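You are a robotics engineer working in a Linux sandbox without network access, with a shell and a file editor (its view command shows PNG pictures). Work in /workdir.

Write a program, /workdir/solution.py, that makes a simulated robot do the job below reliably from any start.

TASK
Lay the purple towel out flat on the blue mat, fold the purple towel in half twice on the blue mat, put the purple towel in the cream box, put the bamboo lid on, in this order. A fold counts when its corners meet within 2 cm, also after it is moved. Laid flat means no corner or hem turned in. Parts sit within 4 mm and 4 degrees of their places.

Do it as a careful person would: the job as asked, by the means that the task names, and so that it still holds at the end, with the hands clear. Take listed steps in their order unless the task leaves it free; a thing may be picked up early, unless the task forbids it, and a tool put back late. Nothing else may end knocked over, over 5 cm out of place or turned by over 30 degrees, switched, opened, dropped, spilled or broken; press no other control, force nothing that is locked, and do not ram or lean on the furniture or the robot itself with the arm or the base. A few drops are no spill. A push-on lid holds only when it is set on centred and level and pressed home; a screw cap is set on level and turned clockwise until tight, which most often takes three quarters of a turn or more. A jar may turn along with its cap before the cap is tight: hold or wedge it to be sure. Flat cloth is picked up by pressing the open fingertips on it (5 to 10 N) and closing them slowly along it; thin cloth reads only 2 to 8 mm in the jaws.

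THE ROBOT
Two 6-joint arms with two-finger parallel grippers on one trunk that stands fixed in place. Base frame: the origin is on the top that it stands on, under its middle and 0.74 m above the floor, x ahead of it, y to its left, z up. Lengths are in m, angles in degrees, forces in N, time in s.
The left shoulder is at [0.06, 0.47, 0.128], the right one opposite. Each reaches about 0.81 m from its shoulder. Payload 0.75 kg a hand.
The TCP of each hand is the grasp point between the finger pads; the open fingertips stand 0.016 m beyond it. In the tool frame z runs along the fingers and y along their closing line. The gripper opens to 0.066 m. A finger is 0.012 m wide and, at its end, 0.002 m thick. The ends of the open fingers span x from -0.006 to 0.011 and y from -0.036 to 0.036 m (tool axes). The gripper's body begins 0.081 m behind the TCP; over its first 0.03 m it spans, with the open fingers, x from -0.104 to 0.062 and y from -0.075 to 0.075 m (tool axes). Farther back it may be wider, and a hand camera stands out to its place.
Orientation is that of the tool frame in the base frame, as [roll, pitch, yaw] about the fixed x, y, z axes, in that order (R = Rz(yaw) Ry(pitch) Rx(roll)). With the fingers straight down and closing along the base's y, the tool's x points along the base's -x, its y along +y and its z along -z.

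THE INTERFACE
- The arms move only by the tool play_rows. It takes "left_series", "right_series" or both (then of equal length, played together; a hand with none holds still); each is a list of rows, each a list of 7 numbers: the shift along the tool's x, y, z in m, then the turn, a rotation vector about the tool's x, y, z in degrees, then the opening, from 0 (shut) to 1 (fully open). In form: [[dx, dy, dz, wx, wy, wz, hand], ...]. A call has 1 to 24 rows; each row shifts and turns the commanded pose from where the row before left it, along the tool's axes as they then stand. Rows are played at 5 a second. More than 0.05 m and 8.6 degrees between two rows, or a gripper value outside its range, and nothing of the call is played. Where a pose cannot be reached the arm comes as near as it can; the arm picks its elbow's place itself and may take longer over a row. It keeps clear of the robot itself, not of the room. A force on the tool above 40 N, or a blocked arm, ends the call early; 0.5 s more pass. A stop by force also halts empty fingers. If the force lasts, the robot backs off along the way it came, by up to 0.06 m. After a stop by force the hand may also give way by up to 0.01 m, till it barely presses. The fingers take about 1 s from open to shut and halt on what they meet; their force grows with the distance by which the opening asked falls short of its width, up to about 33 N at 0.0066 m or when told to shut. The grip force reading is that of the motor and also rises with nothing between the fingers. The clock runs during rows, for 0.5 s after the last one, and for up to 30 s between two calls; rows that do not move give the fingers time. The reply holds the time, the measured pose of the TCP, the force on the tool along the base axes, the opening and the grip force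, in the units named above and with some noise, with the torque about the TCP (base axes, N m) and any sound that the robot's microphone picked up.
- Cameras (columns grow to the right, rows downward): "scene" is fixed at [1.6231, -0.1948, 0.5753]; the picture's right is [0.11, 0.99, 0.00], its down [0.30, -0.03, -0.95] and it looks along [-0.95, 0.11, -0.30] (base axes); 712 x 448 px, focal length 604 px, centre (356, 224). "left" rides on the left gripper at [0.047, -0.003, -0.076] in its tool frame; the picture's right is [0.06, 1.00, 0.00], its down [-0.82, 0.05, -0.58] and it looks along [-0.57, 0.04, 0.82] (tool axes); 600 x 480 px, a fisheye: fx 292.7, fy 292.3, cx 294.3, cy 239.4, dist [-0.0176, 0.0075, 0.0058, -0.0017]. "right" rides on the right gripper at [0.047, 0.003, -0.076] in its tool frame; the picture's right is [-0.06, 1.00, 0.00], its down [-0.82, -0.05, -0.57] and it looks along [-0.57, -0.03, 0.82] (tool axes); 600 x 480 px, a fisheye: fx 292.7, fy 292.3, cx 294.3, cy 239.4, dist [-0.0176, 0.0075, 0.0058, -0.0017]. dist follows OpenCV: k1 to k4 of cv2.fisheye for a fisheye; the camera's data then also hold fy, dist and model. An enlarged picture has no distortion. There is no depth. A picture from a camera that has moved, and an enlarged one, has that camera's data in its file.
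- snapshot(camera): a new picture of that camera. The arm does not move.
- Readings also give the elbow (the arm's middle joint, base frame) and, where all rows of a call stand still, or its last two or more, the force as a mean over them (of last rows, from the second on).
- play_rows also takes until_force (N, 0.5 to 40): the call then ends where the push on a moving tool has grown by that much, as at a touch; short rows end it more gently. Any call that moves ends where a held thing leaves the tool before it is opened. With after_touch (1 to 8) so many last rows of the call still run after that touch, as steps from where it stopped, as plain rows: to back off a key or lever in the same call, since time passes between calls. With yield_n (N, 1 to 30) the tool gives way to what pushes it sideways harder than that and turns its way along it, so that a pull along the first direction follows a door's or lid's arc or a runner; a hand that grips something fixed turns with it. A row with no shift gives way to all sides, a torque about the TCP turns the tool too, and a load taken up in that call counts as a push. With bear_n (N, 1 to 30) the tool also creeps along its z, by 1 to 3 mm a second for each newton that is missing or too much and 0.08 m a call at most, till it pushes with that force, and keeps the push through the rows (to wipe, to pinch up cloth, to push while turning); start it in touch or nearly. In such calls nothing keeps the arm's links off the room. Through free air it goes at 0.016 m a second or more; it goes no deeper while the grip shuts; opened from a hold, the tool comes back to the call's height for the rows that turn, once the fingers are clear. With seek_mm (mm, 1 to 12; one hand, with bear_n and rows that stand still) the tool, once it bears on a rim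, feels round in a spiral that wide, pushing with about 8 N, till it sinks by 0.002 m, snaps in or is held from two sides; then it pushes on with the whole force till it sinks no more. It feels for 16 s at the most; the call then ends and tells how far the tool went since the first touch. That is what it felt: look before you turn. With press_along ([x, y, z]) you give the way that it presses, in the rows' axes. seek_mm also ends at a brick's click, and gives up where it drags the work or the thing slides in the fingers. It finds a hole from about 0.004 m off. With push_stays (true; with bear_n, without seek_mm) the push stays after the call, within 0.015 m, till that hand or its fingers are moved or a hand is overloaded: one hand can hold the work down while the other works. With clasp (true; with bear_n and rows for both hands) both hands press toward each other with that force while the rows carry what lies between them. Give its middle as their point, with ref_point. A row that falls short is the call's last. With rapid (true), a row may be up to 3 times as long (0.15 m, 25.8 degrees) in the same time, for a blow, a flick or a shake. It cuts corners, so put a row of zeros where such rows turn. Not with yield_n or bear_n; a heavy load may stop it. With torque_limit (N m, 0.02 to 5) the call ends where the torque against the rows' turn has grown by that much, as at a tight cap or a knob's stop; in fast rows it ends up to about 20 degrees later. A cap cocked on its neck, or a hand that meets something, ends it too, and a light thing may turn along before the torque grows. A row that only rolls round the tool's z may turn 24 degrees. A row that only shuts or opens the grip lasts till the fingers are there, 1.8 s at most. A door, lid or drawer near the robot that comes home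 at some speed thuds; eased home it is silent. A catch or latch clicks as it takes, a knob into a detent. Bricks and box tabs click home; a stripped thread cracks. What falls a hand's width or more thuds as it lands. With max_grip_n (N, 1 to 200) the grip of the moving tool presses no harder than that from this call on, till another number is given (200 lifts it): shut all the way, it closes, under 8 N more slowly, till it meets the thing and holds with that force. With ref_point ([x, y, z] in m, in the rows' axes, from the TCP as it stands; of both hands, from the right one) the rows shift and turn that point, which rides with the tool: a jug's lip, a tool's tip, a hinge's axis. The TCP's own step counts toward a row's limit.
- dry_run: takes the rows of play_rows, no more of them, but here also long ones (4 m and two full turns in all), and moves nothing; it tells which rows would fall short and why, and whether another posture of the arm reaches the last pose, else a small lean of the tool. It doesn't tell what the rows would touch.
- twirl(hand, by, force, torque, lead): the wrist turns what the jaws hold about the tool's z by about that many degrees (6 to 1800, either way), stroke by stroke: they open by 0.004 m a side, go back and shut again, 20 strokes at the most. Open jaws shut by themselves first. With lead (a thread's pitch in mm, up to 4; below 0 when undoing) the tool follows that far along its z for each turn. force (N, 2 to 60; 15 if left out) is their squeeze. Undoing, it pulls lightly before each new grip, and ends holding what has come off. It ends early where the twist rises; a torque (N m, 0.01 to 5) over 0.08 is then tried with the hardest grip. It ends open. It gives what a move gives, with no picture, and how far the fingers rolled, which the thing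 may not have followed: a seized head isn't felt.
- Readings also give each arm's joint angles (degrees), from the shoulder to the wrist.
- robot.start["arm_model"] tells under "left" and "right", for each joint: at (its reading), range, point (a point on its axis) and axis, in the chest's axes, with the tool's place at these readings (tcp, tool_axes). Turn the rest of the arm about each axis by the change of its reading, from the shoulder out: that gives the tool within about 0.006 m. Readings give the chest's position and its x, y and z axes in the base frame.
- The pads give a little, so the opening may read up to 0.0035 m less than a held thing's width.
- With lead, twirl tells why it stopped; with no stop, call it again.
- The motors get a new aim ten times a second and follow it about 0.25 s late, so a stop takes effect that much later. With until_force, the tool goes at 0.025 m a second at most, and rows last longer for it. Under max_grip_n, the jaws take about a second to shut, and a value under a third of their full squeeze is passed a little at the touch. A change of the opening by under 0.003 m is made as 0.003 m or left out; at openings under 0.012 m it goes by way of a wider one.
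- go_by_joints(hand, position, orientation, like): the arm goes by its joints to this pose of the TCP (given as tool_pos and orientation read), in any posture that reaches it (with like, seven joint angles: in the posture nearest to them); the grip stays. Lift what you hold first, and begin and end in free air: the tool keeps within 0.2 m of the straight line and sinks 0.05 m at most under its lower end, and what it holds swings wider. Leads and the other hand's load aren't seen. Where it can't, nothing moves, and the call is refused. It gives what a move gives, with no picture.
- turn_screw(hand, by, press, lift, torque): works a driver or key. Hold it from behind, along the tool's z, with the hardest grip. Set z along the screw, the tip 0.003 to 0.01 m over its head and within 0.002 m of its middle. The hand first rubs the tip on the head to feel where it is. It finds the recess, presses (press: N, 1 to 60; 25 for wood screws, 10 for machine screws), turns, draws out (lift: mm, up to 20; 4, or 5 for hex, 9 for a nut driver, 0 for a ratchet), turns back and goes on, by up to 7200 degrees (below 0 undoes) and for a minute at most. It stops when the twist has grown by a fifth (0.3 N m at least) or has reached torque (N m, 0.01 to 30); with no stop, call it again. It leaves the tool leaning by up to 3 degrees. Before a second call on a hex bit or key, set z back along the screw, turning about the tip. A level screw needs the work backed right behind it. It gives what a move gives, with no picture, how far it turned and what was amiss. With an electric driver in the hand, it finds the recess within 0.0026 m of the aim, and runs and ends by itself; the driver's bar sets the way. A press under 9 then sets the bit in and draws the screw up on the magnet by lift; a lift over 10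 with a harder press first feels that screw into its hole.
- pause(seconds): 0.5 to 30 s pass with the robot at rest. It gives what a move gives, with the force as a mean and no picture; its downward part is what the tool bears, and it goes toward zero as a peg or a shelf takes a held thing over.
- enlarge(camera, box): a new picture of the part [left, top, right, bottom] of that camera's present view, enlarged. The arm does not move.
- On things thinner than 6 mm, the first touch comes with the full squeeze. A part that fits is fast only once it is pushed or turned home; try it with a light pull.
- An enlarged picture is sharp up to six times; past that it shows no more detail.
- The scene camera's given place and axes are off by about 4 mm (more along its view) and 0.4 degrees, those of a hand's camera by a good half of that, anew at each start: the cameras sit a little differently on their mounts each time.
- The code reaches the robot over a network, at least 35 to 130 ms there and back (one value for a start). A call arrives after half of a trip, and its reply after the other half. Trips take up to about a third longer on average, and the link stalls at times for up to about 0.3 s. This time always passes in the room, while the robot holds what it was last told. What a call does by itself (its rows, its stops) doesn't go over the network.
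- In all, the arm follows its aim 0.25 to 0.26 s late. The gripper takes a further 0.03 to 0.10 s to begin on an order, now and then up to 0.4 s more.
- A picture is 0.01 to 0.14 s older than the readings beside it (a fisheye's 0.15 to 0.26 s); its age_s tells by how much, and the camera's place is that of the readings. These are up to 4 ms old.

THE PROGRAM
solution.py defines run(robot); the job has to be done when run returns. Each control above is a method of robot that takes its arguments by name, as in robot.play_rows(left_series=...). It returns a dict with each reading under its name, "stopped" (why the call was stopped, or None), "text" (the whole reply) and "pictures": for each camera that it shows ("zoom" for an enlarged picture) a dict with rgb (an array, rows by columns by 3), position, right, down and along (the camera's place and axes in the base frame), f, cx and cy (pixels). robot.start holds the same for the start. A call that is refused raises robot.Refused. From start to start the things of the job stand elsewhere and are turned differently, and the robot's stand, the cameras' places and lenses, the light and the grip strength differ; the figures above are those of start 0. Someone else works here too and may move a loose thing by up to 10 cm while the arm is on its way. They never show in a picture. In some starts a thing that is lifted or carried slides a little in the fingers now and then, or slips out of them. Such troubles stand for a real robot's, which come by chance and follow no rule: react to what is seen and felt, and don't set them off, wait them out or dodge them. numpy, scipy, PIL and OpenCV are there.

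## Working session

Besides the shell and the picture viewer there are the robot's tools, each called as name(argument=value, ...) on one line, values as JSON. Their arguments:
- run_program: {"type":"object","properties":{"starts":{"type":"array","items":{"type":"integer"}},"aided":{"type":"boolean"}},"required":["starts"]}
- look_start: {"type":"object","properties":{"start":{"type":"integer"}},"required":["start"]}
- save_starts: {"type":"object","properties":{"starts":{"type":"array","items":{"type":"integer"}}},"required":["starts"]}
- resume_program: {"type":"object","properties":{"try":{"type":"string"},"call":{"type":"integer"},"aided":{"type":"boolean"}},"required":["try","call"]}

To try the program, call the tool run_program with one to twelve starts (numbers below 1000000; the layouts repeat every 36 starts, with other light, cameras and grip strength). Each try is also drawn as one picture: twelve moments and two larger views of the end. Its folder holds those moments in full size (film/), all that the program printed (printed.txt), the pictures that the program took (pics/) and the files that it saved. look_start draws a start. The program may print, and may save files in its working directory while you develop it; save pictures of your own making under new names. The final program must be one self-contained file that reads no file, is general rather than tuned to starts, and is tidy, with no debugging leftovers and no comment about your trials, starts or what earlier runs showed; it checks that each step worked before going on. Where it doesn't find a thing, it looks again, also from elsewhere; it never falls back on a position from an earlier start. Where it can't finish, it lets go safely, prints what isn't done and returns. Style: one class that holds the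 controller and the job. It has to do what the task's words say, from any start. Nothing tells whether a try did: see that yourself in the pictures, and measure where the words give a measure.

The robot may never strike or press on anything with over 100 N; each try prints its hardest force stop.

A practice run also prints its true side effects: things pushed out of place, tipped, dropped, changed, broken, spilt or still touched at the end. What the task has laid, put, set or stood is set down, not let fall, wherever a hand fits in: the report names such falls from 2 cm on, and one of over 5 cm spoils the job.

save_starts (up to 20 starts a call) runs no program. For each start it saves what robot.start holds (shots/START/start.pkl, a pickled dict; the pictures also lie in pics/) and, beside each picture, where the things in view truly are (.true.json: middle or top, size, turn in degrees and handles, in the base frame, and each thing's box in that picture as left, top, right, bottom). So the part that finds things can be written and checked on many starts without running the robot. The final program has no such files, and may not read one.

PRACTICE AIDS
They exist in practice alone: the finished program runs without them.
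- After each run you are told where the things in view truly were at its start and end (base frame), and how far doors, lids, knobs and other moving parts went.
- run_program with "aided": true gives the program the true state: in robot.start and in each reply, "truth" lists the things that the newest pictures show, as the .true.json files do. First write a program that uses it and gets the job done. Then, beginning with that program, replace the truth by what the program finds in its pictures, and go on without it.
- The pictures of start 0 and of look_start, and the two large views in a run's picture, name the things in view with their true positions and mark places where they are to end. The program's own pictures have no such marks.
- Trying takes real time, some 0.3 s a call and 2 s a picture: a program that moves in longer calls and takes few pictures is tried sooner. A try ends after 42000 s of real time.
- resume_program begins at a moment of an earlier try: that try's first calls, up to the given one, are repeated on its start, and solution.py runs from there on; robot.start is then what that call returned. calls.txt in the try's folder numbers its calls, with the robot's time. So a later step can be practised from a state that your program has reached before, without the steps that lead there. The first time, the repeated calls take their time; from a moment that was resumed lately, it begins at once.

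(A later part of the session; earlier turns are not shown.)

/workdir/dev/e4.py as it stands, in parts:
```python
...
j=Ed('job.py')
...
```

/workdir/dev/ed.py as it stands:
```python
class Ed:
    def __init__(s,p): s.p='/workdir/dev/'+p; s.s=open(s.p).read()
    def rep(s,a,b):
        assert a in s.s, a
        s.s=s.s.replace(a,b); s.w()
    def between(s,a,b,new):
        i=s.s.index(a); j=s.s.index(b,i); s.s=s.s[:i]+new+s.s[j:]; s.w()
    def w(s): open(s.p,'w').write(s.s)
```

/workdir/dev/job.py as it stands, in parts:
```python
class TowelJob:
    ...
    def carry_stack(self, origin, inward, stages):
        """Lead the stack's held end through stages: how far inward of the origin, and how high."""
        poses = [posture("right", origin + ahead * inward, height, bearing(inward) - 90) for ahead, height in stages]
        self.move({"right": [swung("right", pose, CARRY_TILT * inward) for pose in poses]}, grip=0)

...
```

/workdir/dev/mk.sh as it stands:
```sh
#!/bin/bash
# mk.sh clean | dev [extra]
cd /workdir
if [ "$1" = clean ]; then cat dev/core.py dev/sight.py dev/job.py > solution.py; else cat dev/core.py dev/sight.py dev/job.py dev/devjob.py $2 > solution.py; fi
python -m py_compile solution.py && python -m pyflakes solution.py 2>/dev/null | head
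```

```bash
cd /workdir; sed -n 1,370p dev/job.py
```

```text
class TowelJob:
    """Spreads the towel, folds it twice, puts it in the box and closes the box."""

    def __init__(self, robot):
        self.robot = robot
        self.reading = robot.start
        self.offsets = {hand: np.zeros(9) for hand in HANDS}
        self.doubt = {hand: np.diag(OFFSET_SPREAD**2) for hand in HANDS}
        self.mat_doubt = np.diag([0.025, 0.025, 0, 0, 0, 0])**2
        self.mounts = {hand: [] for hand in HANDS}
        self.cast = {}
        self.grip = {hand: 1.0 for hand in HANDS}
        self.holding = set()
        self.mat = self.box = self.box_seen = self.lid = self.load_at = None
        self.knob_offset = 0.0
        self.just_moved = False
        self.tried_tips = []
        self.doubled = self.layered = False
        self.laid_ways = []
        self.overreach = [0.0, 0.0]
        self.undone = ["lay the towel flat", "fold it once", "fold it twice", "put it in the box", "put the lid on"]

    def run(self):
        steps = list(self.undone)
        try:
            self.find_mat()
            self.pack_towel(steps)
            self.close_box()
            self.undone = []
        except (Setback, self.robot.Refused) as problem:
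            print(f"Stopped: {problem}.")
        self.recover()
        print("Not done: " + ", ".join(self.undone) + "." if self.undone else "The job is done.")

    # ------------------------------------------------------------ moving

    def pose(self, hand):
        """The hand's pose: its reading, corrected by the joints' offsets."""
        tcp, axes = read_pose(self.reading, hand)
        error = error_model(hand, tcp, axes) @ self.offsets[hand]
        axes = rotation(error[3:]) @ axes
        return pose_of(hand, tcp + error[:3] + TCP_TO_TIP * axes[:, 2], axes)

    def aim(self, hand, pose):
        axes = axes_of(pose)
        tcp = pose[:3] - TCP_TO_TIP * axes[:, 2]
        error = np.zeros(6)
        for _ in range(2):
            error = error_model(hand, tcp - error[:3], rotation(-error[3:]) @ axes) @ self.offsets[hand]
        return with_sag(hand, *eased(hand, tcp - error[:3], rotation(-error[3:]) @ axes))

    def play(self, paths, **options):
        """One call through poses that have the grip as a seventh number."""
        series, longest = {}, LONGEST_ROW * (3 if options.get("rapid") else 1)
        for hand, path in paths.items():
            tcp, axes = with_sag(hand, *read_pose(self.reading, hand))
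            rows = series[hand + "_series"] = []
            for pose in path:
                next_tcp, next_axes = self.aim(hand, pose)
                row = np.array([(next_tcp - tcp) @ axes, Rotation.from_matrix(axes.T @ next_axes).as_rotvec(degrees=True)])
                row *= (longest / np.maximum(np.linalg.norm(row, axis=1), longest))[:, None]
                rows.append([*row.ravel().tolist(), float(np.clip(pose[6], 0, 1))])
                tcp, axes = tcp + axes @ row[0], axes @ rotation(np.radians(row[1]))
            self.grip[hand] = rows[-1][6]
        self.reading, self.just_moved = self.robot.play_rows(**series, **options), True
        if "right" in self.holding:
            self.load_at = self.pose("right")
        stopped = self.reading["stopped"]
        if stopped and "left the tool" not in stopped:
            raise Setback(stopped)
        lost = {hand for hand in self.holding if self.reading[hand + "_opening"] < 0.0012}
        if lost:
            self.holding -= lost
            raise Setback("the load slipped out of the fingers")

    def plan(self, ways, grip, step):
        last = {hand: np.append(self.pose(hand), self.grip[hand] if grip is None else grip) for hand in ways}
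        paths = {hand: [] for hand in ways}
        for goals in zip(*ways.values()):
            goals = {hand: np.append(goal[:6], last[hand][6]) for hand, goal in zip(ways, goals)}
            changes = [goals[hand] - last[hand] for hand in ways]
            count = 1 + int(max(max(np.linalg.norm(change[:3]) / step,
                                    (abs(change[3]) + np.linalg.norm(change[4:6])) / 8) for change in changes))
            for hand in ways:
                paths[hand] += list(np.linspace(last[hand], goals[hand], count + 1)[1:])
            last = goals
        return {hand: np.array(path) for hand, path in paths.items()}

    def move(self, ways, grip=None, step=0.04):
        """Lead each hand through its list of poses; the hands pass their waypoints together."""
        failures = 0
        while len(next(iter(ways.values()))):
            paths = self.plan(ways, grip, step)
            self.play({hand: path[:24] for hand, path in paths.items()})
            gaps = np.max([np.linalg.norm((path[:24, :6] - self.pose(hand)) * np.repeat([1, 0.002], 3), axis=1)
                           for hand, path in paths.items()], axis=0)
            arrived = gaps[-1] < 0.03 and not self.reading["stopped"]
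            failures += not arrived
            if failures > 3:
                raise Setback("a hand does not get to its place")
            done = len(gaps) if arrived else min(gaps.argmin() + 1, len(gaps) - 1)
            ways = {hand: path[done:] for hand, path in paths.items()}

    def settle(self, goals, within=0.0025):
        """Go to the poses, and again while the joints' friction leaves a hand short of its own."""
        for _ in range(3):
            self.move({hand: [goal] for hand, goal in goals.items()})
            if all(np.linalg.norm((self.pose(hand) - goal)[:3]) < within for hand, goal in goals.items()):
                break

    def travel(self, goals, grip=1.0):
        """Take empty hands to their poses, above all that stands on the table; an idle hand goes aside."""
        ways = {}
        for hand in HANDS:
            if hand in goals or hand not in self.holding:
                now, goal = self.pose(hand), goals[hand] if hand in goals else posture(hand, *PARKING[hand])
                ends = [pose if pose[2] > CLEAR_HEIGHT else posture(hand, pose[:2], CLEAR_HEIGHT, pose[3]) for pose in (now, goal)]
                if hand in goals or np.linalg.norm((now - goal)[:3]) > 0.03:
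                    ways[hand] = [*ends, goal]
        for hand, other in (HANDS, HANDS[::-1]):
            if len(ways) == 2 and np.linalg.norm((self.pose(hand) - ways[other][-1])[:2]) < 0.22:
                self.move({hand: ways.pop(hand)}, grip)
        if ways:
            self.move(ways, grip)

    def release(self, hands, grip, retreat=(0.0, 0.0, 0.05)):
        self.holding -= set(hands)
        self.play({hand: [[*self.pose(hand), grip]] for hand in hands})
        self.move({hand: [self.pose(hand) + [*retreat, 0, 0, 0]] for hand in hands})

    def recover(self):
        """Set down what the hands still hold, open them and take them out of the way."""
        for step in (self.bend_elbows, self.set_down, lambda: self.travel({})):
            try:
                step()
            except (Setback, self.robot.Refused) as problem:
                print(f"While clearing the hands: {problem}.")
                self.holding.clear()

    def bend_elbows(self):
        """An arm that is nearly straight stalls on its own friction in straight moves, but not by its joints."""
        for hand in HANDS:
            if self.reading[hand + "_joint angles"][3] < 20:
                tcp = read_pose(self.reading, hand)[0]
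                goal = tcp + 0.07 * unit(SHOULDER[hand] - tcp) + [0, 0, 0.05]
                self.reading = self.robot.go_by_joints(hand=hand, position=goal.tolist(), orientation=self.reading[hand + "_orientation"])

    def set_down(self):
        if self.holding and self.lid is not None:
            self.put_lid_back()
        elif self.holding:
            ways = {}
            for hand in self.holding:
                now = self.pose(hand)
                y = np.clip(now[1], *self.mat[1] + ([0.16, 0.25] if hand == "left" else [-0.11, -0.08]))
                x = self.mat[0] + (0.07 if now[0] < self.mat[0] else -0.1)
                ways[hand] = [posture(hand, (now[0], y), max(now[2], 0.08), now[3]), posture(hand, (x, y), 0.03, now[3])]
            self.move(ways)
            self.release(list(ways), 0.7)

    # ------------------------------------------------------------ looking

    def picture(self, camera):
        """Pictures lag behind the readings, so the arms come to rest first."""
        if self.just_moved:
            self.reading, self.just_moved = self.robot.pause(seconds=0.5), False
        picture = self.robot.snapshot(camera=camera)["pictures"][camera]
        if camera not in self.cast:
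            self.cast[camera] = colour_cast(make_view(picture))
        return make_view(picture, self.cast[camera])

    def look(self, hand, by_mat=True):
        """A picture of the hand's camera. The mat's lines in it tell the camera's place and the joints' offsets."""
        view = self.picture(hand)
        tcp, axes = read_pose(self.reading, hand)
        if self.reading[hand + "_opening"] > 0.0655 and tcp[2] > 0.2:
            shift = mount_shift(view, tcp, axes)
            if shift is not None:
                self.mounts[hand].append(shift)
        if self.mounts[hand]:
            view.at = view.at + axes @ np.median(self.mounts[hand], axis=0)
        model, doubt = error_model(hand, tcp, axes), self.doubt[hand]
        error, variance = model @ self.offsets[hand], model @ doubt @ model.T + np.diag(PLAY_SPREAD**2) + self.mat_doubt
        fit = fit_to_mat(view, tcp, error, variance, self.mat) if by_mat else None
        view.exact = fit is not None
        if view.exact:
            gain = doubt @ model.T @ np.linalg.inv(variance)
            self.offsets[hand] = self.offsets[hand] + gain @ (fit[0] - error)
            self.doubt[hand] = doubt - gain @ (variance - fit[1]) @ gain.T
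            mat_error = self.mat_doubt @ np.linalg.solve(variance, fit[0] - error)
            self.mat[:2] -= mat_error[:2]
            error, self.mat_doubt = fit[0] - mat_error, np.zeros((6, 6))
        return move_view(view, tcp, error)

    def find_mat(self):
        """Find the mat with the scene camera, and tie both hands' readings to it."""
        for _ in range(3):
            view = self.picture("scene")
            plan = from_above(view, mat_mask(view).astype(np.float32) - table_mask(view), 0.0, 2)
            self.mat, score = match_rectangle(plan, MAT_HALF, (0.2, 0.4, -0.4), WORKTOP, 0.0)
            if score > 0.35:
                break
            self.travel({})
        else:
            raise Setback("the mat is not in sight")
        loose = list(HANDS)
        for offset, height in (((-0.08, 0.0), 0.29), ((-0.02, 0.02), 0.24), ((-0.12, -0.02), 0.2)):
            sides = {"left": (0, 0.16), "right": (0, -0.19)}
            self.travel({hand: posture(hand, self.mat[:2] + offset + sides[hand], height, 0) for hand in HANDS})
            for hand in list(loose):
                if self.look(hand).exact:
                    loose.remove(hand)
            if not loose:
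                return
        raise Setback("a hand's camera does not make out the mat")

    def towel_spots(self):
        """Places to look for the towel: where the scene camera shows it, then all along the table."""
        view = self.picture("scene")
        mask = morph(from_above(view, towel_mask(view, 0.3), 0.01) > 0.5, cv2.MORPH_CLOSE, 9) & WORKTOP
        count, labels, stats, _ = cv2.connectedComponentsWithStats(mask.astype(np.uint8))
        spots = [self.mat[:2] + [0, side] for side in (0.0, 0.3, -0.3)]
        if count > 1 and stats[1:, 4].max() * CELL**2 > 0.004:
            spots.insert(0, PLAN[labels == 1 + stats[1:, 4].argmax()].mean(0))
        return spots

    def hand_for(self, spot):
        return "left" if spot[1] > self.mat[1] - MAT_HALF[1] + 0.05 else "right"

    def survey(self, height):
        """The towel's outline and creases, seen from as many places as it takes."""
        for spot in self.towel_spots():
            aims, views = {self.hand_for(spot): spot - [0.04, 0]}, []
            if abs(spot[1] - self.mat[1]) < 0.15:
                aims = {"left": spot + [-0.06, 0.13], "right": spot + [-0.06, -0.13]}
            while len(views) < 5:
                self.travel({hand: posture(hand, np.maximum(aim, [0.2, -1]), 0, 0, standoff=0.32) for hand, aim in aims.items()})
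                views += [self.look(hand) for hand in aims]
                towel = outline_of(views, height)
                if towel is None or towel.unseen.sum() < 8:
                    break
                unseen = towel.points[towel.unseen]
                missing = unseen[cKDTree([view.at[:2] for view in views]).query(unseen)[0].argmax()]
                aims = {self.hand_for(missing): missing}
            if towel is not None:
                towel.creases = max((creases_of(view, height) for view in views), key=len)
                return towel
        raise Setback("the towel is not in sight")

    def find_case(self, places, height, weights, refine, where, by_mat):
        """The pose of the box or the lid, seen from straight above it by the right hand."""
        for place in places:
            for _ in range(3):
                spot = place[:2] - 0.02 * heading(place[2])
                self.travel({"right": posture("right", spot, 0.255 + height, place[2])})
                view = self.look("right", by_mat)
                plan = from_above(view, np.where(in_sight(view), warmth(view) - 0.1, 0), height, 2)
                found, score = match_rectangle(np.where(where[::2, ::2], plan, -0.14), CASE_HALF, weights, where & WORKTOP, place[2])
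                if score < 0.05:
                    break
                if np.linalg.norm(found[:2] - place[:2]) > 0.035:
                    found[2] = place[2] + np.clip(found[2] - place[2], -25, 25)
                elif abs(found[2] - place[2]) < 12:
                    pose, hits = refine(view, np.array([*found[:2], height, found[2], 0, 0]))
                    if np.sort(hits)[1] > 0.5:
                        return pose, view
                place = found
        raise Setback("the box or the lid is not in sight")

    def places(self, known, sides):
        """Where to look for a thing (x, y, yaw): where it was last seen, then at these distances from the mat."""
        return ([] if known is None else [known[[0, 1, 3]]]) + [np.array([0.33, self.mat[1] + side, 0]) for side in sides]

    def find_box(self):
        self.box, view = self.find_case(self.places(self.box, (-0.36, -0.52, -0.2)), RIM_HEIGHT, (-0.6, 1.6, -1), fit_box,
                                        PLAN[..., 1] < self.mat[1] + MAT_HALF[1], True)
        self.box_seen = self.picture("scene")
        return view

    def find_lid(self):
        """The lid's pose: on the table or, once it has been carried, also on the box or leaning on its wall."""
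        depth = depth_in(self.box, PLAN)
        rests = [(self.places(self.lid, (-0.58, -0.42, -0.2)), PLUG + PLATE, 0, depth < 0)]
        if self.lid is not None:
            rests.insert(int(depth_in(self.box, self.load_at[:2]) < 0.02), (self.places(self.load_at, ()), RIM_HEIGHT + PLATE, 0, depth > -0.01))
            rests.append((self.places(self.load_at, ()), 0.04, 18, depth < 0))
        for places, height, tilt, where in rests:
            lean = [0, 0, 0, 0, *tilt * unit(self.box[:2] - (self.box if self.lid is None else self.lid)[:2])]
            with suppress(Setback):
                return self.find_case(places, height, (0.6, 0.4, -1), lambda view, guess: fit_lid(view, guess + lean), where, False)[0]
        raise Setback("the lid is not in sight")

    def box_moved(self):
        """Whether the box's foot, as the scene camera sees it, has changed since the box was found."""
        before, now = self.box_seen, self.picture("scene")
        toward = (PLAN - self.box[:2]) @ unit(now.at[:2] - self.box[:2])
        band = (np.abs(depth_in(self.box, PLAN)) < 0.035) & (toward > 0.02)
        if self.lid is not None:
            band &= depth_in(self.lid, PLAN) < -0.04
        for view in (before, now):
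            band &= from_above(view, in_sight(view) & ~morph(towel_mask(view, 0.2), cv2.MORPH_DILATE, 7)) > 0.99
        was, stands = (from_above(view, np.clip(warmth(view), 0, 0.15))[band] for view in (before, now))
        return band.any() and np.mean(np.abs(stands - was) > 0.08) > 0.08

    # ------------------------------------------------------------ the towel

    def pack_towel(self, steps):
        """Look at the towel, take the step that its state calls for, and so on until it lies in the box."""
        folds = -1
        for _ in range(50):
            try:
                if self.box is None or self.box_moved():
                    self.find_box()
                    self.make_room()
                towel = self.survey(LAYER * 2**min(folds + 1, 2))
                folds = self.progress(towel, folds)
                self.undone = steps[folds + 1:]
                (self.spread, self.fold_across, self.fold_along, self.put_in_box)[folds + 1](towel)
                if folds == 2:
                    self.undone = steps[-1:]
                    return
            except Setback as problem:
                print(f"Trying again: {problem}.")
                self.recover()
        raise Setback("the towel does not come to lie as it should")

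    def progress(self, towel, folds):
        """The number of good folds that the towel now has, at most one more than before; -1 unless it is flat."""
        quad, _ = quad_of(towel)
        overhang = (np.abs(quad - self.mat[:2]) - MAT_HALF).max()
        if folds >= 1 and has_size(towel, FOLDED_TWICE, 0.016):
            return 2 if self.corners_meet(towel, {"right": 0}, 2) else -1
        if folds >= 0 and has_size(towel, FOLDED_ONCE, 0.012) and overhang < 0.06:
            return 1 if self.corners_meet(towel, {"left": 1, "right": 0}, 1) else -1
        square = abs(bearing(quad[1] - quad[0]) - 90) < 8
        return 0 if lies_flat(towel) and overhang < 0.004 and square and quad[:, 0].min() > 0.17 else -1

    def corners_meet(self, towel, indices, folds):
        """Look at the layers from just outside the quad's loose corners (an index for each hand).

        A top layer that falls short shows its edge; one that reaches too far makes the folded towel longer."""
        quad, top = quad_of(towel)[0], LAYER * 2**folds
        sides = {hand: np.array(sorted(quad[[index - 1, index - 3]] - quad[index], key=np.linalg.norm))
                 for hand, index in indices.items()}
        self.travel({hand: posture(hand, quad[index] + [0.032, -0.015] @ unit(sides[hand]), 0.095 + top, bearing(sides[hand][0]))
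                     for hand, index in indices.items()})
        for hand, index in indices.items():
            gap = corner_gap(self.look(hand), quad[index], unit(sides[hand]), top)
            uneven = 2 * (np.linalg.norm(sides[hand][folds - 1]) - EVEN_FOLDS[folds - 1])
            if max(np.linalg.norm(gap), uneven) > MOST_GAP:
                self.overreach[folds - 1] += np.clip(gap[folds - 1] - uneven, -0.0025, 0.0025)
                return False
        return True

    def found_again(self, hand, towel, spot, height):
        """A spot by the towel's outline, as the hand's camera now shows it from close by."""
        near = outline_of([self.look(hand)], height)
        shift = near and shift_between(towel, near, spot)
        if shift is None:
            raise Setback("the towel is not where it was")
        return spot + shift

    def pinch(self, towel, spots, grip, layers=1, tilt=0.0):
        """Press the open fingertips on the cloth and close them. Spots: a hand's place and yaw."""
        def pose(hand, height):
            spot, yaw = spots[hand]
            return swung(hand, posture(hand, spot, height, level_yaw(hand, spot, yaw), True), across(heading(yaw)) * tilt)
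```

```bash
cd /workdir; sed -n 371,740p dev/job.py
```

```text
        hands, top = list(spots), LAYER * layers
        self.travel({hand: pose(hand, 0.05 + top) for hand in hands}, grip)
        spots = {hand: (self.found_again(hand, towel, spot, top), yaw) for hand, (spot, yaw) in spots.items()}
        self.settle({hand: pose(hand, 0.012 + top) for hand in hands}, 0.003)
        self.move({hand: [pose(hand, 0.003 + 0.5 * top)] for hand in hands})
        rows = [grip] * (2 + 2 * layers) + [0]
        self.play({hand: [[*self.pose(hand), row] for row in rows] for hand in hands}, bear_n=4 + layers)
        self.holding |= set(hands)
        self.move({hand: [pose(hand, 0.04 + top)] for hand in hands}, grip=0)

    def pinch_edge(self, towel, left, right, way):
        """Take a long edge by its two ends; way is 1 for the far edge and -1 for the near one."""
        along = unit(right - left)
        inward = -way * across(along)
        self.pinch(towel, {"left": (left + EDGE_INSET * along + EDGE_BITE * inward, bearing(along)),
                           "right": (right - EDGE_INSET * along + EDGE_BITE * inward, bearing(-along))}, EDGE_GRIP)

    def pair(self, way, y, gap, yaws=(-90, 90)):
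        """Poses for both hands, a gap apart, along a list of (x, height)."""
        return {hand: [posture(hand, (x, y + side * gap / 2), height, yaw, height < 0.015) for x, height in way]
                for hand, side, yaw in zip(HANDS, (1, -1), yaws)}

    def towel_place(self):
        """Where the flat towel is to lie: the x of its near edge and the y of its middle."""
        right = max(-0.07, left_wall(self.box)[:, 1].max() + BOX_GAP, self.mat[1] - MAT_HALF[1] + 0.025)
        return np.clip(0.2, self.mat[0] - 0.168, self.mat[0] - 0.14), min(right + TOWEL_LENGTH / 2, self.mat[1] + LEEWAY)

    def make_room(self):
        """Nudge the box aside if it stands where the flat towel has to lie."""
        wall = left_wall(self.box)
        excess = np.clip(wall[:, 1] + BOX_GAP - (self.towel_place()[1] - TOWEL_LENGTH / 2), 0, 0.04)
        if excess.max() > 0.01:
            spot, out = np.average(wall, axis=0, weights=excess + 0.4 * excess.sum()), across(heading(self.box[3]))
            start, end = (posture("right", spot + away * out, 0.035, self.box[3])
                          for away in (0.02, -(excess.mean() + excess.max()) / 2))
            self.travel({"right": start}, 0)
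            self.move({"right": [end, start]}, step=0.008)
            self.travel({}, 0)
            self.find_box()

    def spread(self, towel):
        """Lay the towel down by its diagonal, which opens a long edge; then lay it out by its long edges in turn."""
        doubled, self.doubled = self.doubled, False
        edges = {-1: upper_edge(towel)} if doubled else {}
        if towel.area > OPEN_AREA and len(self.laid_ways) < 5:
            first = -self.laid_ways[-1] if self.laid_ways else 1
            edges = {way: outer_edge(towel, way) for way in (first, -first)}
        way = next((way for way, edge in edges.items() if edge), None)
        if self.hand_for(towel.points.mean(0)) == "right" or self.layered and towel.area < OPEN_AREA:
            self.shake_out(towel)
        elif way:
            self.laid_ways.append(way)
            self.lay_out(towel, *edges[way], way)
        else:
            self.laid_ways = []
            yaw = self.hang_by_tip(towel)
            self.take_tail()
            self.lay_by_diagonal(yaw)
            self.doubled = True

    def lay_out(self, towel, left, right, way):
        """Hang the towel by a long edge and draw it down on the mat, outward (way 1) or inward (-1)."""
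        self.pinch_edge(towel, left, right, way)
        near, y = self.towel_place()
        gap = min(np.linalg.norm(right - left) + 0.007, TOWEL_LENGTH) - 2 * EDGE_INSET
        end = near + TOWEL_WIDTH / 2 + way * (TOWEL_WIDTH / 2 - HELD_HEM)
        start = np.clip(end - way * 0.35, 0.13, 0.55)
        self.move(self.pair([((left[0] + right[0] + 2 * start) / 4, 0.23), (start, 0.32)], y, gap))
        curve = ((0.265, 0.24), (0.18, 0.19), (0.088, 0.115), (0.02, 0.04), (0.0, 0.012))
        self.move(self.pair([(end - way * rest, height) for rest, height in curve], y, gap))
        self.release(HANDS, 0.5, (0, 0, 0.08))

    def shake_out(self, towel):
        """Lift the towel by its top layer, so that any folds fall open, and trail it down on the mat."""
        middle, yaw = towel.points.mean(0), 0.0
        hand, boxed = "left" if middle[1] > 0.2 else "right", depth_in(self.box, middle) > -0.05
        spots = np.linspace(towel.points[(towel.points @ [1 if boxed else -1, -1]).argmax()], middle, 12)
        spot = spots[np.minimum(depths_in_towel(towel, spots), 0.045).argmax()]
        if boxed:
            yaw, room = self.box[3], CASE_HALF - [0.06, 0.06]
            spot = self.box[:2] + turn(yaw)[:2, :2] @ np.clip((spot - self.box[:2]) @ turn(yaw)[:2, :2], -room, room)
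        self.layered = False
        self.travel({hand: posture(hand, spot, 0.075, yaw)}, EDGE_GRIP)
        self.play({hand: [[*self.pose(hand), row] for row in [EDGE_GRIP] * 23 + [0]]}, bear_n=5)
        self.holding.add(hand)
        y = self.mat[1] + (0.05 if hand == "left" else -0.06)
        trail = ((0.3, 0.49), (0.44, 0.42), (0.42, 0.3), (0.3, 0.15), (0.19, 0.04))
        self.move({hand: [posture(hand, spot, 0.42, yaw), *(posture(hand, (x, y), height, yaw) for x, height in trail)]}, grip=0)
        self.release([hand], EDGE_GRIP)

    def hang_by_tip(self, towel):
        """Lift the towel by its sharpest tip, and trail its lowest corner out on the mat; gives the hand's yaw.

        That corner flares toward the side of the fingers where the cloth lay, so this side has to trail."""
        def merit(corner):
            tried = sum(np.linalg.norm(corner.at - tip) < 0.12 for tip in self.tried_tips[-2:])
            stretch = max(np.linalg.norm(corner.at - SHOULDER["left"][:2]) - 0.55, 0)
            return corner.sharpness - 0.3 * corner.inward[0] - tried - 5 * stretch

        tips = [corner for corner in corners_of(towel) if np.linalg.norm(corner.at - SHOULDER["left"][:2]) > 0.17]
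        far = SimpleNamespace(at=towel.points[towel.points[:, 0].argmax()], inward=np.array([-1.0, 0.0]))
        tip = max(tips, key=merit, default=far)
        self.tried_tips.append(tip.at)
        yaw = wrap(bearing(tip.inward), 180)
        self.pinch(towel, {"left": (tip.at + 0.022 * tip.inward, yaw)}, 1.0)
        hold = -90 if heading(yaw) @ tip.inward > 0 else 85
        lifted = (self.pose("left")[:2] + [0.3, 0.3]) / 2
        self.move({"left": [posture("left", lifted, 0.3, (yaw + hold) / 2),
                            *(posture("left", (0.27, y), 0.49, hold) for y in (0.22, 0.13, 0.04))]})
        length = hanging_length(self.picture("scene"), self.pose("left")[:3])
        if length < 0.36:
            self.move({"left": [posture("left", (0.29, y), height, hold) for y, height in ((0.1, 0.4), (0.16, 0.3), (0.42, 0.04))]})
            self.release(["left"], 0.7)
            self.layered = True
            raise Setback("the towel did not hang by a corner")
        trail = ((0.07, -0.02), (0.13, 0.005), (0.2, 0.04), (0.28, 0.11), (0.34, 0.18))
        self.move({"left": [posture("left", (0.27, y), length - drop, hold) for y, drop in trail]})
        return hold

    def take_tail(self):
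        """With the right hand, take the corner that lies opposite the held one."""
        for attempt in range(3):
            self.travel({"right": posture("right", (0.25, -0.01), 0.17, 80)})
            tail = outline_of([self.look("right")], LAYER)
            if tail is None or tail.points[:, 1].min() > 0.21:
                raise Setback("the towel's free corner has not trailed out")
            tip = tail.points[tail.points[:, 1].argmin()]
            inward = unit(self.pose("left")[:2] - tip)
            try:
                self.pinch(tail, {"right": (tip + (0.025 + 0.005 * attempt) * inward, bearing(inward))}, 1.0)
                return
            except Setback:
                if "left" not in self.holding or attempt == 2:
                    raise

    def lay_by_diagonal(self, yaw):
        """Lay the doubled towel down with a brisk start, so that both hanging corners trail."""
        y, yaws = self.towel_place()[1] + 0.035, (yaw, 90)
        self.move(self.pair([(0.28, 0.27)], y, 0.36, yaws))
        self.move(self.pair([(0.18, 0.3), (0.14, 0.275)], y, 0.405, yaws))
        sweep = ((0.22, 0.235), (0.28, 0.18), (0.32, 0.13), (0.35, 0.09), (0.375, 0.06), (0.4, 0.04), (0.42, 0.025), (0.435, 0.02))
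        self.play({hand: [[*pose, 0] for pose in way] for hand, way in self.pair(sweep, y, 0.405, yaws).items()}, rapid=True)
        self.release(HANDS, 0.6, (0, 0, 0.07))

    def fold_across(self, towel):
        """Fold the far edge onto the near one, with a hand at either corner.

        The upper layer is set a little to the right, since the next fold pushes its left end out."""
        def arc(stages):
            return {hand: [swung(hand, posture(hand, starts[hand] + share * (goals[hand] - starts[hand]), height, yaws[hand]), lean * outward)
                           for share, height, lean in stages] for hand in HANDS}

        near_right, near_left, far_left, far_right = quad_of(towel)[0]
        self.layered, self.laid_ways = True, []
        self.pinch_edge(towel, far_left, far_right, 1)
        starts = {hand: self.pose(hand)[:2] for hand in HANDS}
        along = unit(near_right - near_left)
        outward = across(along)
        yaws = {"left": bearing(along), "right": bearing(-along)}
        corners = {"left": near_left + 0.018 * outward, "right": near_right + 0.018 * outward}
        offsets = {hand: (HELD_HEM - beyond - self.overreach[0]) * outward + (FOLD_SHIFT + side * EDGE_INSET) * along
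                   for hand, side, beyond in zip(HANDS, (1, -1), (0.004, 0.009))}
        goals = {hand: corners[hand] + offsets[hand] for hand in HANDS}
        try:
            self.move(arc([(0.2, 0.06, 0), (0.6, 0.07, 5)]))
            for hand in HANDS:
                goals[hand] = corner_near(self.look(hand), corners[hand], LAYER) + offsets[hand]
            self.move(arc([(0.8, 0.052, 24)]))
            self.settle({hand: way[0] for hand, way in arc([(1, 0.02, 30)]).items()}, 0.006)
        except Setback:
            back = {hand: way for hand, way in arc([(0.5, 0.09, 0), (-0.08, 0.02, 0)]).items() if hand in self.holding}
            if back:
                self.move(back)
                self.release(list(back), 0.5)
            raise
        self.release(HANDS, 0.4, (*-0.02 * outward, 0.04))

    def fold_along(self, towel):
        """Fold the left end onto the right one."""
        near_right, near_left, far_left, far_right = quad_of(towel)[0]
        along = unit(near_right + far_right - near_left - far_left)
        outward, yaw = across(along), bearing(across(along))
        start = near_left + FOLD_INSET * unit(far_left - near_left) + EDGE_BITE * along
        self.pinch(towel, {"left": (start, yaw)}, EDGE_GRIP, 2, -6)
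        corner = near_right - 0.018 * along
        offset = FOLD_INSET * outward + (self.overreach[1] - 0.033) * along
        self.move({"left": [posture("left", start + share * (corner + offset - start), height, yaw)
                            for share, height in ((0.12, 0.06), (0.3, 0.11), (0.62, 0.12))]})
        corner = corner_near(self.look("left"), corner, 2 * LAYER)
        self.move({"left": [posture("left", corner + offset - back * along, height, yaw)
                            for back, height in ((0.04, 0.1), (0.015, 0.075), (0.004, 0.05))]})
        self.settle({"left": posture("left", corner + offset, 0.036, yaw)})
        self.let_down("left", -along, 0.006, 0)
        self.slide_clear(corner + (FOLDED_TWICE[1] * outward - FOLDED_TWICE[0] * along) / 2, yaw)

    def slide_clear(self, middle, yaw):
        """Slide the folded towel under the open fingertips, so that the right hand has room beside the box."""
        right = max(left_wall(self.box)[:, 1].max() + STACK_ROOM, self.mat[1] - MAT_HALF[1] + 0.03)
        shift = np.maximum([self.mat[0] - 0.09, right + FOLDED_TWICE[0] / 2] - middle, 0)
        if np.linalg.norm(shift) > 0.008:
            self.move({"left": [posture("left", middle, height, yaw) for height in (0.06, 3 * LAYER)]}, grip=1.0)
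            here = self.pose("left")
            self.play({"left": [[*here + [*share * shift, 0, 0, 0, 0], 1] for share in [0] * 3 + [*np.linspace(0, 1, 9)]]}, bear_n=3)
            self.move({"left": [self.pose("left") + [0, 0, 0.05, 0, 0, 0]]})

    def inner_tip(self, hand, opening):
        here = self.pose(hand)
        return here[:3] + opening / 2 * axes_of(here)[:, 1]

    def let_down(self, hand, inward, held, tilt):
        """Open about the inner fingertip, so that the outer one lets the held edge down, and lift off outward."""
        pin, opening = self.inner_tip(hand, held), held + 0.033
        stages = np.linspace((held, self.pose(hand)[4:] @ inward), (opening, tilt), 11)[1:]
        self.holding.clear()
        self.play({hand: [pinning(pin, inward, *stage) for stage in stages]})
        pin = self.inner_tip(hand, opening)
        self.play({hand: [pinning(pin + [*-out * inward, rise], inward, opening + 0.6 * out, tilt * (1 - 30 * out))
                          for out, rise in ((0.002, 0.004), (0.006, 0.012), (0.012, 0.03), (0.012, 0.06))]})

    def scoop(self, towel, edge, inward):
        """Pin the stack with the right hand's inner finger, and slide the outer one under its edge."""
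        def pose(height):
            return pinning(np.array([*edge + 0.054 * inward, height]), inward, FULL_OPENING, SCOOP_TILTS[0])[:6]

        self.travel({"right": pose(0.08)})
        edge = edge + (self.found_again("right", towel, edge, 0.018) - edge) @ inward * inward
        self.settle({"right": pose(0.036)}, 0.003)
        self.move({"right": [pose(4 * LAYER)]})
        self.play({"right": [[*self.pose("right"), 1.0]] * 4}, bear_n=6)
        pin = self.inner_tip("right", FULL_OPENING)
        rows = [pinning(pin, inward, *stage) for stage in zip(np.linspace(FULL_OPENING, STACK_HELD, 13), SCOOP_TILTS)][1:]
        self.play({"right": [*rows, [*rows[-1][:6], 0]]}, bear_n=6)
        self.holding.add("right")

    def carry_stack(self, origin, inward, stages):
        """Lead the stack's held end through stages: how far inward of the origin, and how high."""
        poses = [posture("right", origin + ahead * inward, height, bearing(inward) - 90) for ahead, height in stages]
        self.move({"right": [swung("right", pose, CARRY_TILT * inward) for pose in poses]}, grip=0)

    def release_stack(self, inward):
        self.let_down("right", inward, STACK_HELD, 13)

    def put_in_box(self, towel):
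        """Lift the folded towel by its loose corners, which hang it a little askew, and lay it in the box."""
        near_right, near_left, far_left, far_right = quad_of(towel)[0]
        inward = unit(near_left + far_left - near_right - far_right)
        edge = near_right + STACK_INSET * unit(far_right - near_right)
        home = edge + 0.08 * inward
        self.find_box()
        way, way_back = -heading(self.box[3] - STACK_SKEW), heading(bearing(inward) - STACK_SKEW)
        middle = self.box[:2] - 0.021 * across(heading(self.box[3]))
        self.scoop(towel, edge, inward)
        self.carry_stack(home, inward, [(-0.028, 0.055)])
        if self.reading["right_opening"] < STACK_LEAST:
            self.carry_stack(home, inward, LAYING[-1:])
            self.release_stack(inward)
            raise Setback("the fingers did not catch all layers")
        self.carry_stack(home, inward, [(-0.01, 0.08), (0.04, 0.16), (0.04, 0.25)])
        for stages in (LAYING[:2], LAYING[2:4]):
            self.carry_stack(middle, way, stages)
            moved = self.box_moved()
            if moved or self.reading["right_opening"] < STACK_LEAST:
                self.carry_stack(middle, way, LAYING[:1])
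                self.carry_stack(home, way_back, LAYING)
                self.release_stack(way_back)
                raise Setback("the box was moved" if moved else "a layer slipped out of the fingers")
        self.carry_stack(middle, way, LAYING[4:])
        self.release_stack(way)
        towel = outline_of([self.find_box()], 0.004 + 4 * LAYER)
        if towel is None or depth_in(self.box, towel.points).min() < -0.002:
            raise Setback("the towel does not lie inside the box")
        if not (has_size(towel, FOLDED_TWICE[::-1], 0.02) and self.corners_meet(towel, {"right": 3}, 2)):
            raise Setback("the folds came apart in the box")

    # ------------------------------------------------------------ the lid

    def close_box(self):
        for attempt in range(6):
            try:
                lid = None if self.lid is None else self.find_lid()
                if lid is not None and lid[2] > 0.025:
                    self.grip_knob(lid)
                    self.put_lid_back()
                self.put_lid_on(watch_box=attempt < 3)
                return
            except Setback as problem:
                print(f"Trying again: {problem}.")
                self.recover()
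        raise Setback("the lid does not go on")

    def put_lid_on(self, watch_box):
        """Measure the box from close above it, fetch the lid, seat it, and check it from the same place."""
        self.find_box()
        over_box = posture("right", self.box[:2], LID_CARRY, self.box[3])
        self.travel({"right": over_box})
        self.box, hits = fit_box(self.look("right"), self.box, 2.0)
        if np.sort(hits)[1] < 0.3:
            raise Setback("the box is not where it was")
        self.lid = self.grip_knob(self.find_lid())
        self.move({"right": [self.lid + [0, 0, LID_CARRY - self.lid[2], 0, 0, 0], over_box]})
        seated = self.box + [0, 0, PLATE, 0, 0, 0]
        seat = self.held_lid()(seated)
        if watch_box and self.box_moved():
            raise Setback("the box was moved")
        self.settle({"right": seat + [0, 0, PLUG + 0.007, 0, 0, 0]}, 0.002)
        downhill = np.zeros(2)
        for _ in range(4):
            self.work_in(0.006 * downhill, seat[2])
            self.move({"right": [over_box]}, grip=1.0)
            lid, hits = fit_lid(self.look("right", False), seated)
            off = lid - seated
            if np.sort(hits)[1] < 0.3:
                break
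            if off[2] < 0.0025 and np.linalg.norm(off[4:]) < 1.0:
                return
            downhill = -unit(off[4:])
            self.grip_knob(lid)
            seat[2] = seated[2] + KNOB_GRIP
        raise Setback("the lid did not sink into its seat")

    def grip_knob(self, lid):
        """Take the lid by its knob; gives the lid's pose as seen from close by."""
        self.travel({"right": raised(lid, 0.055)})
        lid, hits = fit_lid(self.look("right", False), lid)
        if np.sort(hits)[1] < 0.3:
            raise Setback("the lid is not where it was")
        self.settle({"right": raised(lid, KNOB_GRIP)})
        self.knob_offset = (lid - self.pose("right"))[:2] @ heading(lid[3])
        self.play({"right": [[*self.pose("right"), 0]]})
        if not 0.015 < self.reading["right_opening"] < 0.034:
            self.release(["right"], 1.0)
            raise Setback("the fingers missed the knob")
        self.holding.add("right")
        return lid

    def held_lid(self):
        """A function that gives the hand's pose for a pose of the lid, as the lid now sits in the fingers."""
        view, hand = self.look("right", False), self.pose("right")
        guess = hand + [*self.knob_offset * heading(hand[3]), -KNOB_GRIP, 0, 0, 0]
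        lid, hits = fit_rectangle(view, view.red - view.blue, CASE_HALF, guess,
                                  np.array([0.001, 0.001, 0.005, 3, 4, 4]), (0.025, 0.01, 0.004), 0.02)
        if np.sort(hits)[1] < 0.1:
            raise Setback("the lid cannot be made out in the hand")
        offset, twist = (hand - lid)[:3] @ axes_of(lid), axes_of(lid).T @ axes_of(hand)
        return lambda goal: pose_of("right", goal[:3] + axes_of(goal) @ offset, axes_of(goal) @ twist)

    def work_in(self, shift, height):
        """Circle the lid under a light push until its plug sinks into the box, and let go of it."""
        for radius in (0.008, 0.013):
            circle = [shift + radius * heading(self.box[3] + angle) for angle in range(0, 421, 30)]
            here = self.pose("right")
            self.play({"right": [[*(here + [*spot, 0, 0, 0, 0]), 0] for spot in [(0, 0)] * 5 + circle + [shift] * 3]}, bear_n=3)
            if -0.01 < self.pose("right")[2] - height < 0.005:
                self.release(["right"], 0.6, (0, 0, 0.035))
                return
        raise Setback("the lid does not find its seat")

    def put_lid_back(self):
        now = self.pose("right")
        above = np.array([*now[:2], LID_CARRY, now[3], 0, 0]), self.lid + [0, 0, LID_CARRY - self.lid[2], 0, 0, 0]
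        self.move({"right": [*above, self.lid + [0, 0, 0.03, 0, 0, 0]]})
        self.settle({"right": self.lid + [0, 0, KNOB_GRIP + 0.002, 0, 0, 0]}, 0.004)
        self.release(["right"], 0.6)


def run(robot):
    TowelJob(robot).run()
```

```bash
cd /workdir; cat dev/x_funcs.py; cat dev/x_any.py; cat dev/plan.json; cat dev/k.txt; cat dev/devjob.py; cat dev/sum.sh
```

```text
def order2():
    c = np.array(j.robot.known['purple towel']['own_corners']); o = np.argsort(c[:, 1]); ORD.extend([*o[:2][np.argsort(c[o[:2], 2])], *o[2:][np.argsort(-c[o[2:], 2])]])
def zoom(tag, at, half=60):
    j.reading = j.robot.pause(seconds=0.5); j.just_moved = False
    q = project(j.box_seen, np.array(at)); box = [int(q[0] - half), int(q[1] - 0.75 * half), int(q[0] + half), int(q[1] + 0.75 * half)]
    Z.append((tag, j.robot.enlarge(camera='scene', box=box)['pictures']['zoom']['rgb'])); pickle.dump(Z, open('zoom.pkl', 'wb'))
def fold():
    j.box_seen = j.picture('scene'); order2(); j.fold_along(args[0]); rep('MAT', np.array([0, 1.]), 'left')
def carry(inset=STACK_INSET, shots=False, laying=LAYING, boxed=True):
    towel = j.survey(4 * LAYER); near_right, near_left, far_left, far_right = quad_of(towel)[0]
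    inward = unit(near_left + far_left - near_right - far_right); edge = near_right + inset * unit(far_right - near_right); home = edge + 0.08 * inward
    way, middle = -heading(j.box[3] - STACK_SKEW), j.box[:2] - 0.021 * across(heading(j.box[3]))
    if not boxed: way, middle = heading(bearing(inward) - STACK_SKEW), home
    j.scoop(towel, edge, inward); rep('scooped', inward)
    if shots: zoom('scooped', [*edge + 0.05 * inward, 0.03])
    j.carry_stack(home, inward, [(-0.028, 0.055), (-0.01, 0.08), (0.04, 0.16), (0.04, 0.25)]); rep('hanging', inward)
    if shots: zoom('hanging', [*home + 0.04 * inward, 0.19], 80)
    j.carry_stack(middle, way, laying); rep('laid', way)
    if shots and not boxed: zoom('laid', [*edge + 0.06 * inward, 0.03])
    return way
def jaws(way, start, end, tilts, drift, n=10, **k):
    pin = j.inner_tip('right', start); j.holding.clear()
    j.play({'right': [pinning(pin - drift * s * way, way, start + s * (end - start), tilts[0] + s * (tilts[1] - tilts[0])) for s in np.linspace(0, 1, n + 1)[1:]]}, **k)
    rep('opened', way); print('   pin moved', f((j.inner_tip('right', end) - pin)[:2] @ way), 'z', f(j.inner_tip('right', end)[2])); return pin
def lift(way, tag='UP', o=FULL_OPENING):
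    pin = j.inner_tip('right', o)
    j.move({'right': [pinning(pin + [0, 0, rise], way, o, 2) for rise in (0.004, 0.06)]}); rep(tag, way)
def smooth(way, pin, ahead=0.04, force=3, drift=0.008, floor=0.005):
    at = np.array([*pin[:2] + ahead * way, 0])
    j.move({'right': [pinning(at + [0, 0, h], way, 0.012, 0) for h in (0.07, floor + 4 * LAYER)]}, grip=0.012 / FULL_OPENING)
    j.play({'right': [[*j.pose('right'), 0.012 / FULL_OPENING]] * 3}, bear_n=force); rep('pressed', way)
    jaws(way, 0.012, FULL_OPENING, (0, 0), drift, bear_n=force); lift(way, 'SMOOTH')

def experiment(j):
    global CAP
    CAP = 3000
    import json
    k = int(open('/workdir/dev/k.txt').read()); open('/workdir/dev/k.txt', 'w').write(str(k + 1))
    plan = json.load(open('/workdir/dev/plan.json'))[k]; print('VARIANT', plan)
    st, args = pickle.load(open('/workdir/runs/' + plan[0] + '.pkl', 'rb')); vars(j).update(st); j.mat_doubt = np.zeros((6, 6))
    for th in j.robot.truth or []: j.robot.known[th['name']] = th
    ORD = []; Z = []; f = lambda a: str((np.asarray(a) * 1000).round().astype(int).tolist()).replace(', ', ' ')
    def true():
        c = np.array(j.robot.known['purple towel']['own_corners'])
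        if not ORD: ORD.extend(np.argsort(c[:, 2]))
        return c[ORD]
    def rep(tag, way, hand='right'):
        c = true(); R = np.array([[way[0], way[1], 0], [-way[1], way[0], 0], [0, 0, 1]]); t = j.robot.known['purple towel']
        print(tag, f"o{j.reading[hand + '_opening']*1000:.1f}", 'tip', f(j.pose(hand)[:3]), 'bottom', f(c[0]), 'rel', f((c[1:] - c[0]) @ R.T), 'top', t['top_z'], 'spread', round(1000 * np.linalg.norm(c[:, None, :2] - c[:, :2], axis=-1).max()))
    def shot(tag, hand='right'):
        Z.append((tag, j.picture(hand).rgb)); pickle.dump(Z, open('zoom.pkl', 'wb'))
    space = globals() | locals()
    exec(open('/workdir/dev/x_funcs.py').read(), space)
    exec(plan[1], space)
[["059_start40/states/104_fold_along", "fold(); way=carry(shots=True,boxed=False); pin=jaws(way,STACK_HELD,FULL_OPENING,(21,7),0.006); at=[*pin[:2],0.03]; zoom('open',at); lift(way); zoom('up',at)\nsmooth(way,pin,floor=0); zoom('smooth',at); smooth(way,pin,ahead=0.025,floor=0); zoom('smooth2',at)\n"]]1

import os, sys, time, pickle, re, traceback
np.set_printoptions(precision=4, suppress=True, linewidth=220)
START = int(re.search(r'start(\d+)', os.getcwd()).group(1))
LOG = open('log.txt', 'w', buffering=1)
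def say(*a): print(*a, file=LOG)
_print = print
def print(*a, **k):
    _print(*a, **k)
    if 'file' not in k: _print('PRINT', *a, file=LOG)
def r3(a, n=3): return np.round(np.asarray(a, float), n).tolist()
CAP = 640
class Spy:
    def __init__(s, robot, n=0):
        s._r = robot; s.start = robot.start; s.Refused = robot.Refused; s.n = n; s.truth = robot.start.get('truth'); s.calls = []; s.t = robot.start.get('t', 0); s.known = {}; s.lidlog = False
    def __getattr__(s, name):
        def f(**k):
            t = time.time()
            if s.t > CAP: raise KeyboardInterrupt('cap')
            try: r = getattr(s._r, name)(**k)
            except s.Refused as e:
                say('REFUSED', name, e); raise
            s.n += 1; s.t = r.get('t', s.t)
            if r.get('truth'):
                s.truth = r['truth']
                for th in r['truth']: s.known[th['name']] = th
            s.calls.append((name, k, {a: b for a, b in r.items() if a not in ('pictures', 'text')} | {'offsets': dict(s.job.offsets)}))
            if name == 'play_rows' and s.lidlog:
                say('      lid', *[(t['centre'], t['yaw'], t['tilt']) for t in r.get('truth') or [] if t['name'] in ('bamboo lid', 'cream box') and 'centre' in t])
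            if name == 'play_rows':
                hs = [h for h in HANDS if h + '_series' in k]
                say(f'    #{s.n} t{r["t"]} w{time.time()-t:.0f} n{len(k[hs[0]+"_series"])}', *[f"|{h[0]} {r[h+'_tool_pos']} {r[h+'_orientation']} F{r[h+'_contact_force']} o{r[h+'_opening']} g{r[h+'_finger_force']}" for h in hs], (r['stopped'] or '')[:90],
                    *[l[:200] for l in r['text'].split('\n') if 'reach' in l or 'sound' in l or 'hear' in l])
            return r
        return f
class Dev(TowelJob):
    def __init__(s, robot, n=0):
        super().__init__(Spy(robot, n)); s.views = []; s.notes = []; s.robot.job = s
    def err(s, h): return error_model(h, *read_pose(s.reading, h)) @ s.offsets[h]
    def tw(s):
        t = s.robot.known.get('purple towel')
        return '' if t is None else f"corners {r3(t['own_corners'])} open {t.get('lies_open')}"
    def picture(s, camera):
        v = super().picture(camera)
        if camera == 'scene':
            say(f'    #{s.robot.n} scene v{len(s.views)}'); s.keep('scene', v)
        return v
    def look(s, hand, *a, **k):
        t = time.process_time()
        v = super().look(hand, *a, **k)
        say(f'    #{s.robot.n} look', hand, f'v{len(s.views)}', v.exact, (s.err(hand)[:3] * 1000).round(1), np.degrees(s.err(hand)[3:]).round(1), 'th', r3(np.degrees(s.offsets[hand][:6]),1), r3(s.offsets[hand][6:]*1000,0), 'pose', s.pose(hand).round(3), f'cpu {time.process_time()-t:.1f}')
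        s.keep(hand, v); return v
    def keep(s, name, v):
        s.views.append(dict(name=name, call=s.robot.n, step=getattr(s, '_step', ''), rgb=v.rgb, at=v.at.copy(), axes=v.axes, focal=v.focal, centre=v.centre, fisheye=v.fisheye, cast=s.cast.get(name, (0, 0)), truth=s.robot.truth,
                            poses={h: s.pose(h) for h in HANDS}, mat=None if s.mat is None else s.mat.copy(), box=s.box, reading={a: b for a, b in s.reading.items() if a not in ('pictures', 'text')}, error={h: s.err(h) for h in HANDS}, offsets=dict(s.offsets)))
    def state(s): return {k: v for k, v in vars(s).items() if k not in ('robot', 'views', 'reading', 'notes', 'box_seen')}
    def progress(s, towel, *a):
        r = super().progress(towel, *a)
        quad, sides = quad_of(towel)
        say('  PROGRESS', a, '->', r, 'quad', r3(quad), 'sides', r3(sides), 'area', round(towel.area, 4), 'unseen', int(towel.unseen.sum()), 'creases', len(towel.creases), 'flaws', r3([c.flaw for c in corners_of(towel)], 1))
        say('  TRUTH', s.tw())
        s.notes.append(('towel', s.robot.n, len(s.views), towel, r))
        return r
    def corners_meet(s, towel, indices, folds, *a):
        s.notes.append(('meet', s.robot.n, len(s.views), towel, (indices, folds)))
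        r = super().corners_meet(towel, indices, folds, *a); say('  MEET', r, folds, 'sides', r3(quad_of(towel)[1]), s.overreach, s.tw()); return r
    def box_moved(s):
        r = super().box_moved(); say('  MOVED?', r, [(t['centre'], t['yaw']) for n, t in s.robot.known.items() if n == 'cream box']); return r
    def save(s): pickle.dump((s.views, s.robot.calls), open('log.pkl', 'wb')); pickle.dump(s.notes, open('notes.pkl', 'wb'))
def _logged(name):
    def f(s, *a, **k):
        say(f'STEP {name} at #{s.robot.n} t{s.robot.t} v{len(s.views)}')
        os.makedirs('states', exist_ok=True); pickle.dump((s.state(), a), open(f'states/{s.robot.n}_{name}.pkl', 'wb'))
        before, s._step = getattr(s, '_step', ''), name
        s.robot.lidlog |= name == 'grip_knob'
        try: return getattr(TowelJob, name)(s, *a, **k)
        except Setback as e:
            say(f'SETBACK in {name}: {e}'); raise
        finally:
            s._step = before
            if name in ('find_box', 'put_lid_on', 'grip_knob', 'work_in'):
                say('  BOX', r3(s.box, 4) if s.box is not None else None, 'lid', r3(s.lid, 4) if s.lid is not None else None, [(n, {k: v for k, v in t.items() if k in ('centre', 'middle', 'turn', 'turn_deg', 'yaw', 'tilt')}) for n, t in s.robot.known.items() if n in ('cream box', 'bamboo lid')])
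            if name == 'put_in_box': say('  INBOX', s.tw())
            if name in ('spread', 'fold_across', 'fold_along', 'put_in_box', 'put_lid_on'): s.save()
    return f
for _n in 'find_mat find_box survey make_room spread shake_out hang_by_tip take_tail lay_by_diagonal lay_out fold_across fold_along slide_clear put_in_box scoop release_stack put_lid_on grip_knob work_in put_lid_back recover'.split():
    if hasattr(TowelJob, _n): setattr(Dev, _n, _logged(_n))
_fit_rectangle = fit_rectangle
def fit_rectangle(view, image, half, pose, *a):
    p, h = _fit_rectangle(view, image, half, pose, *a); say('      fit', r3(p[:3], 4), r3(p[3:], 2), r3(h, 2)); return p, h
_corner_gap = corner_gap
def corner_gap(*a):
    r = _corner_gap(*a); say('  GAP', r3(r * 1000, 1), round(1000 * np.linalg.norm(r), 1)); return r
def run(robot):
    j = Dev(robot)
    try: experiment(j)
    except (Exception, KeyboardInterrupt):
        traceback.print_exc(limit=-3); traceback.print_exc(file=LOG)
    say('END', j.robot.t); j.save()
def experiment(j): j.run()
#!/bin/bash
for d in /workdir/runs/$(printf %03d $1)_start${2:-*}; do echo "== $d"; grep -E "^STEP (hang|take_tail|lay|fold|put|shake|make_room)|SETBACK|PRINT|END|Error|Traceback|REFUSED" $d/log.txt | sed -E 's/STEP (\w+) at #([0-9]+) t([0-9]+).*/\1#\2/' | cut -c1-110 | tr '\n' ' '; echo; done
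```

```bash
cd /workdir/dev; python - <<'E'
exec(open('ed.py').read())
s=open('x_funcs.py').read()
s=s.replace("pin - drift * s * way,","pin - [*drift * s * way, 0],")
s=s.replace("j.carry_stack(middle, way, laying); rep('laid', way)","j.carry_stack(middle, way, laying[:4]); j.carry_stack(middle, way, laying[4:]); rep('laid', way)")
open('x_funcs.py','w').write(s)
E
echo 0 > k.txt; ./mk.sh dev dev/x_any.py; ls /workdir/runs/059_start40/states | head -20; cat t_z.py
```

```text
0_find_mat.pkl
104_fold_along.pkl
122_survey.pkl
12_make_room.pkl
12_survey.pkl
132_shake_out.pkl
132_spread.pkl
140_survey.pkl
146_hang_by_tip.pkl
146_spread.pkl
161_recover.pkl
164_survey.pkl
168_shake_out.pkl
168_spread.pkl
171_recover.pkl
174_survey.pkl
178_hang_by_tip.pkl
178_spread.pkl
190_take_tail.pkl
201_lay_by_diagonal.pkl
exec(open('/workdir/dev/tools.py').read())
sheet([label(cv2.resize(im,(480,360),interpolation=cv2.INTER_AREA),f'{n} {t}') for n in sys.argv[1:] for t,im in pickle.load(open(runs(n)[0]+'/zoom.pkl','rb'))],4)
```

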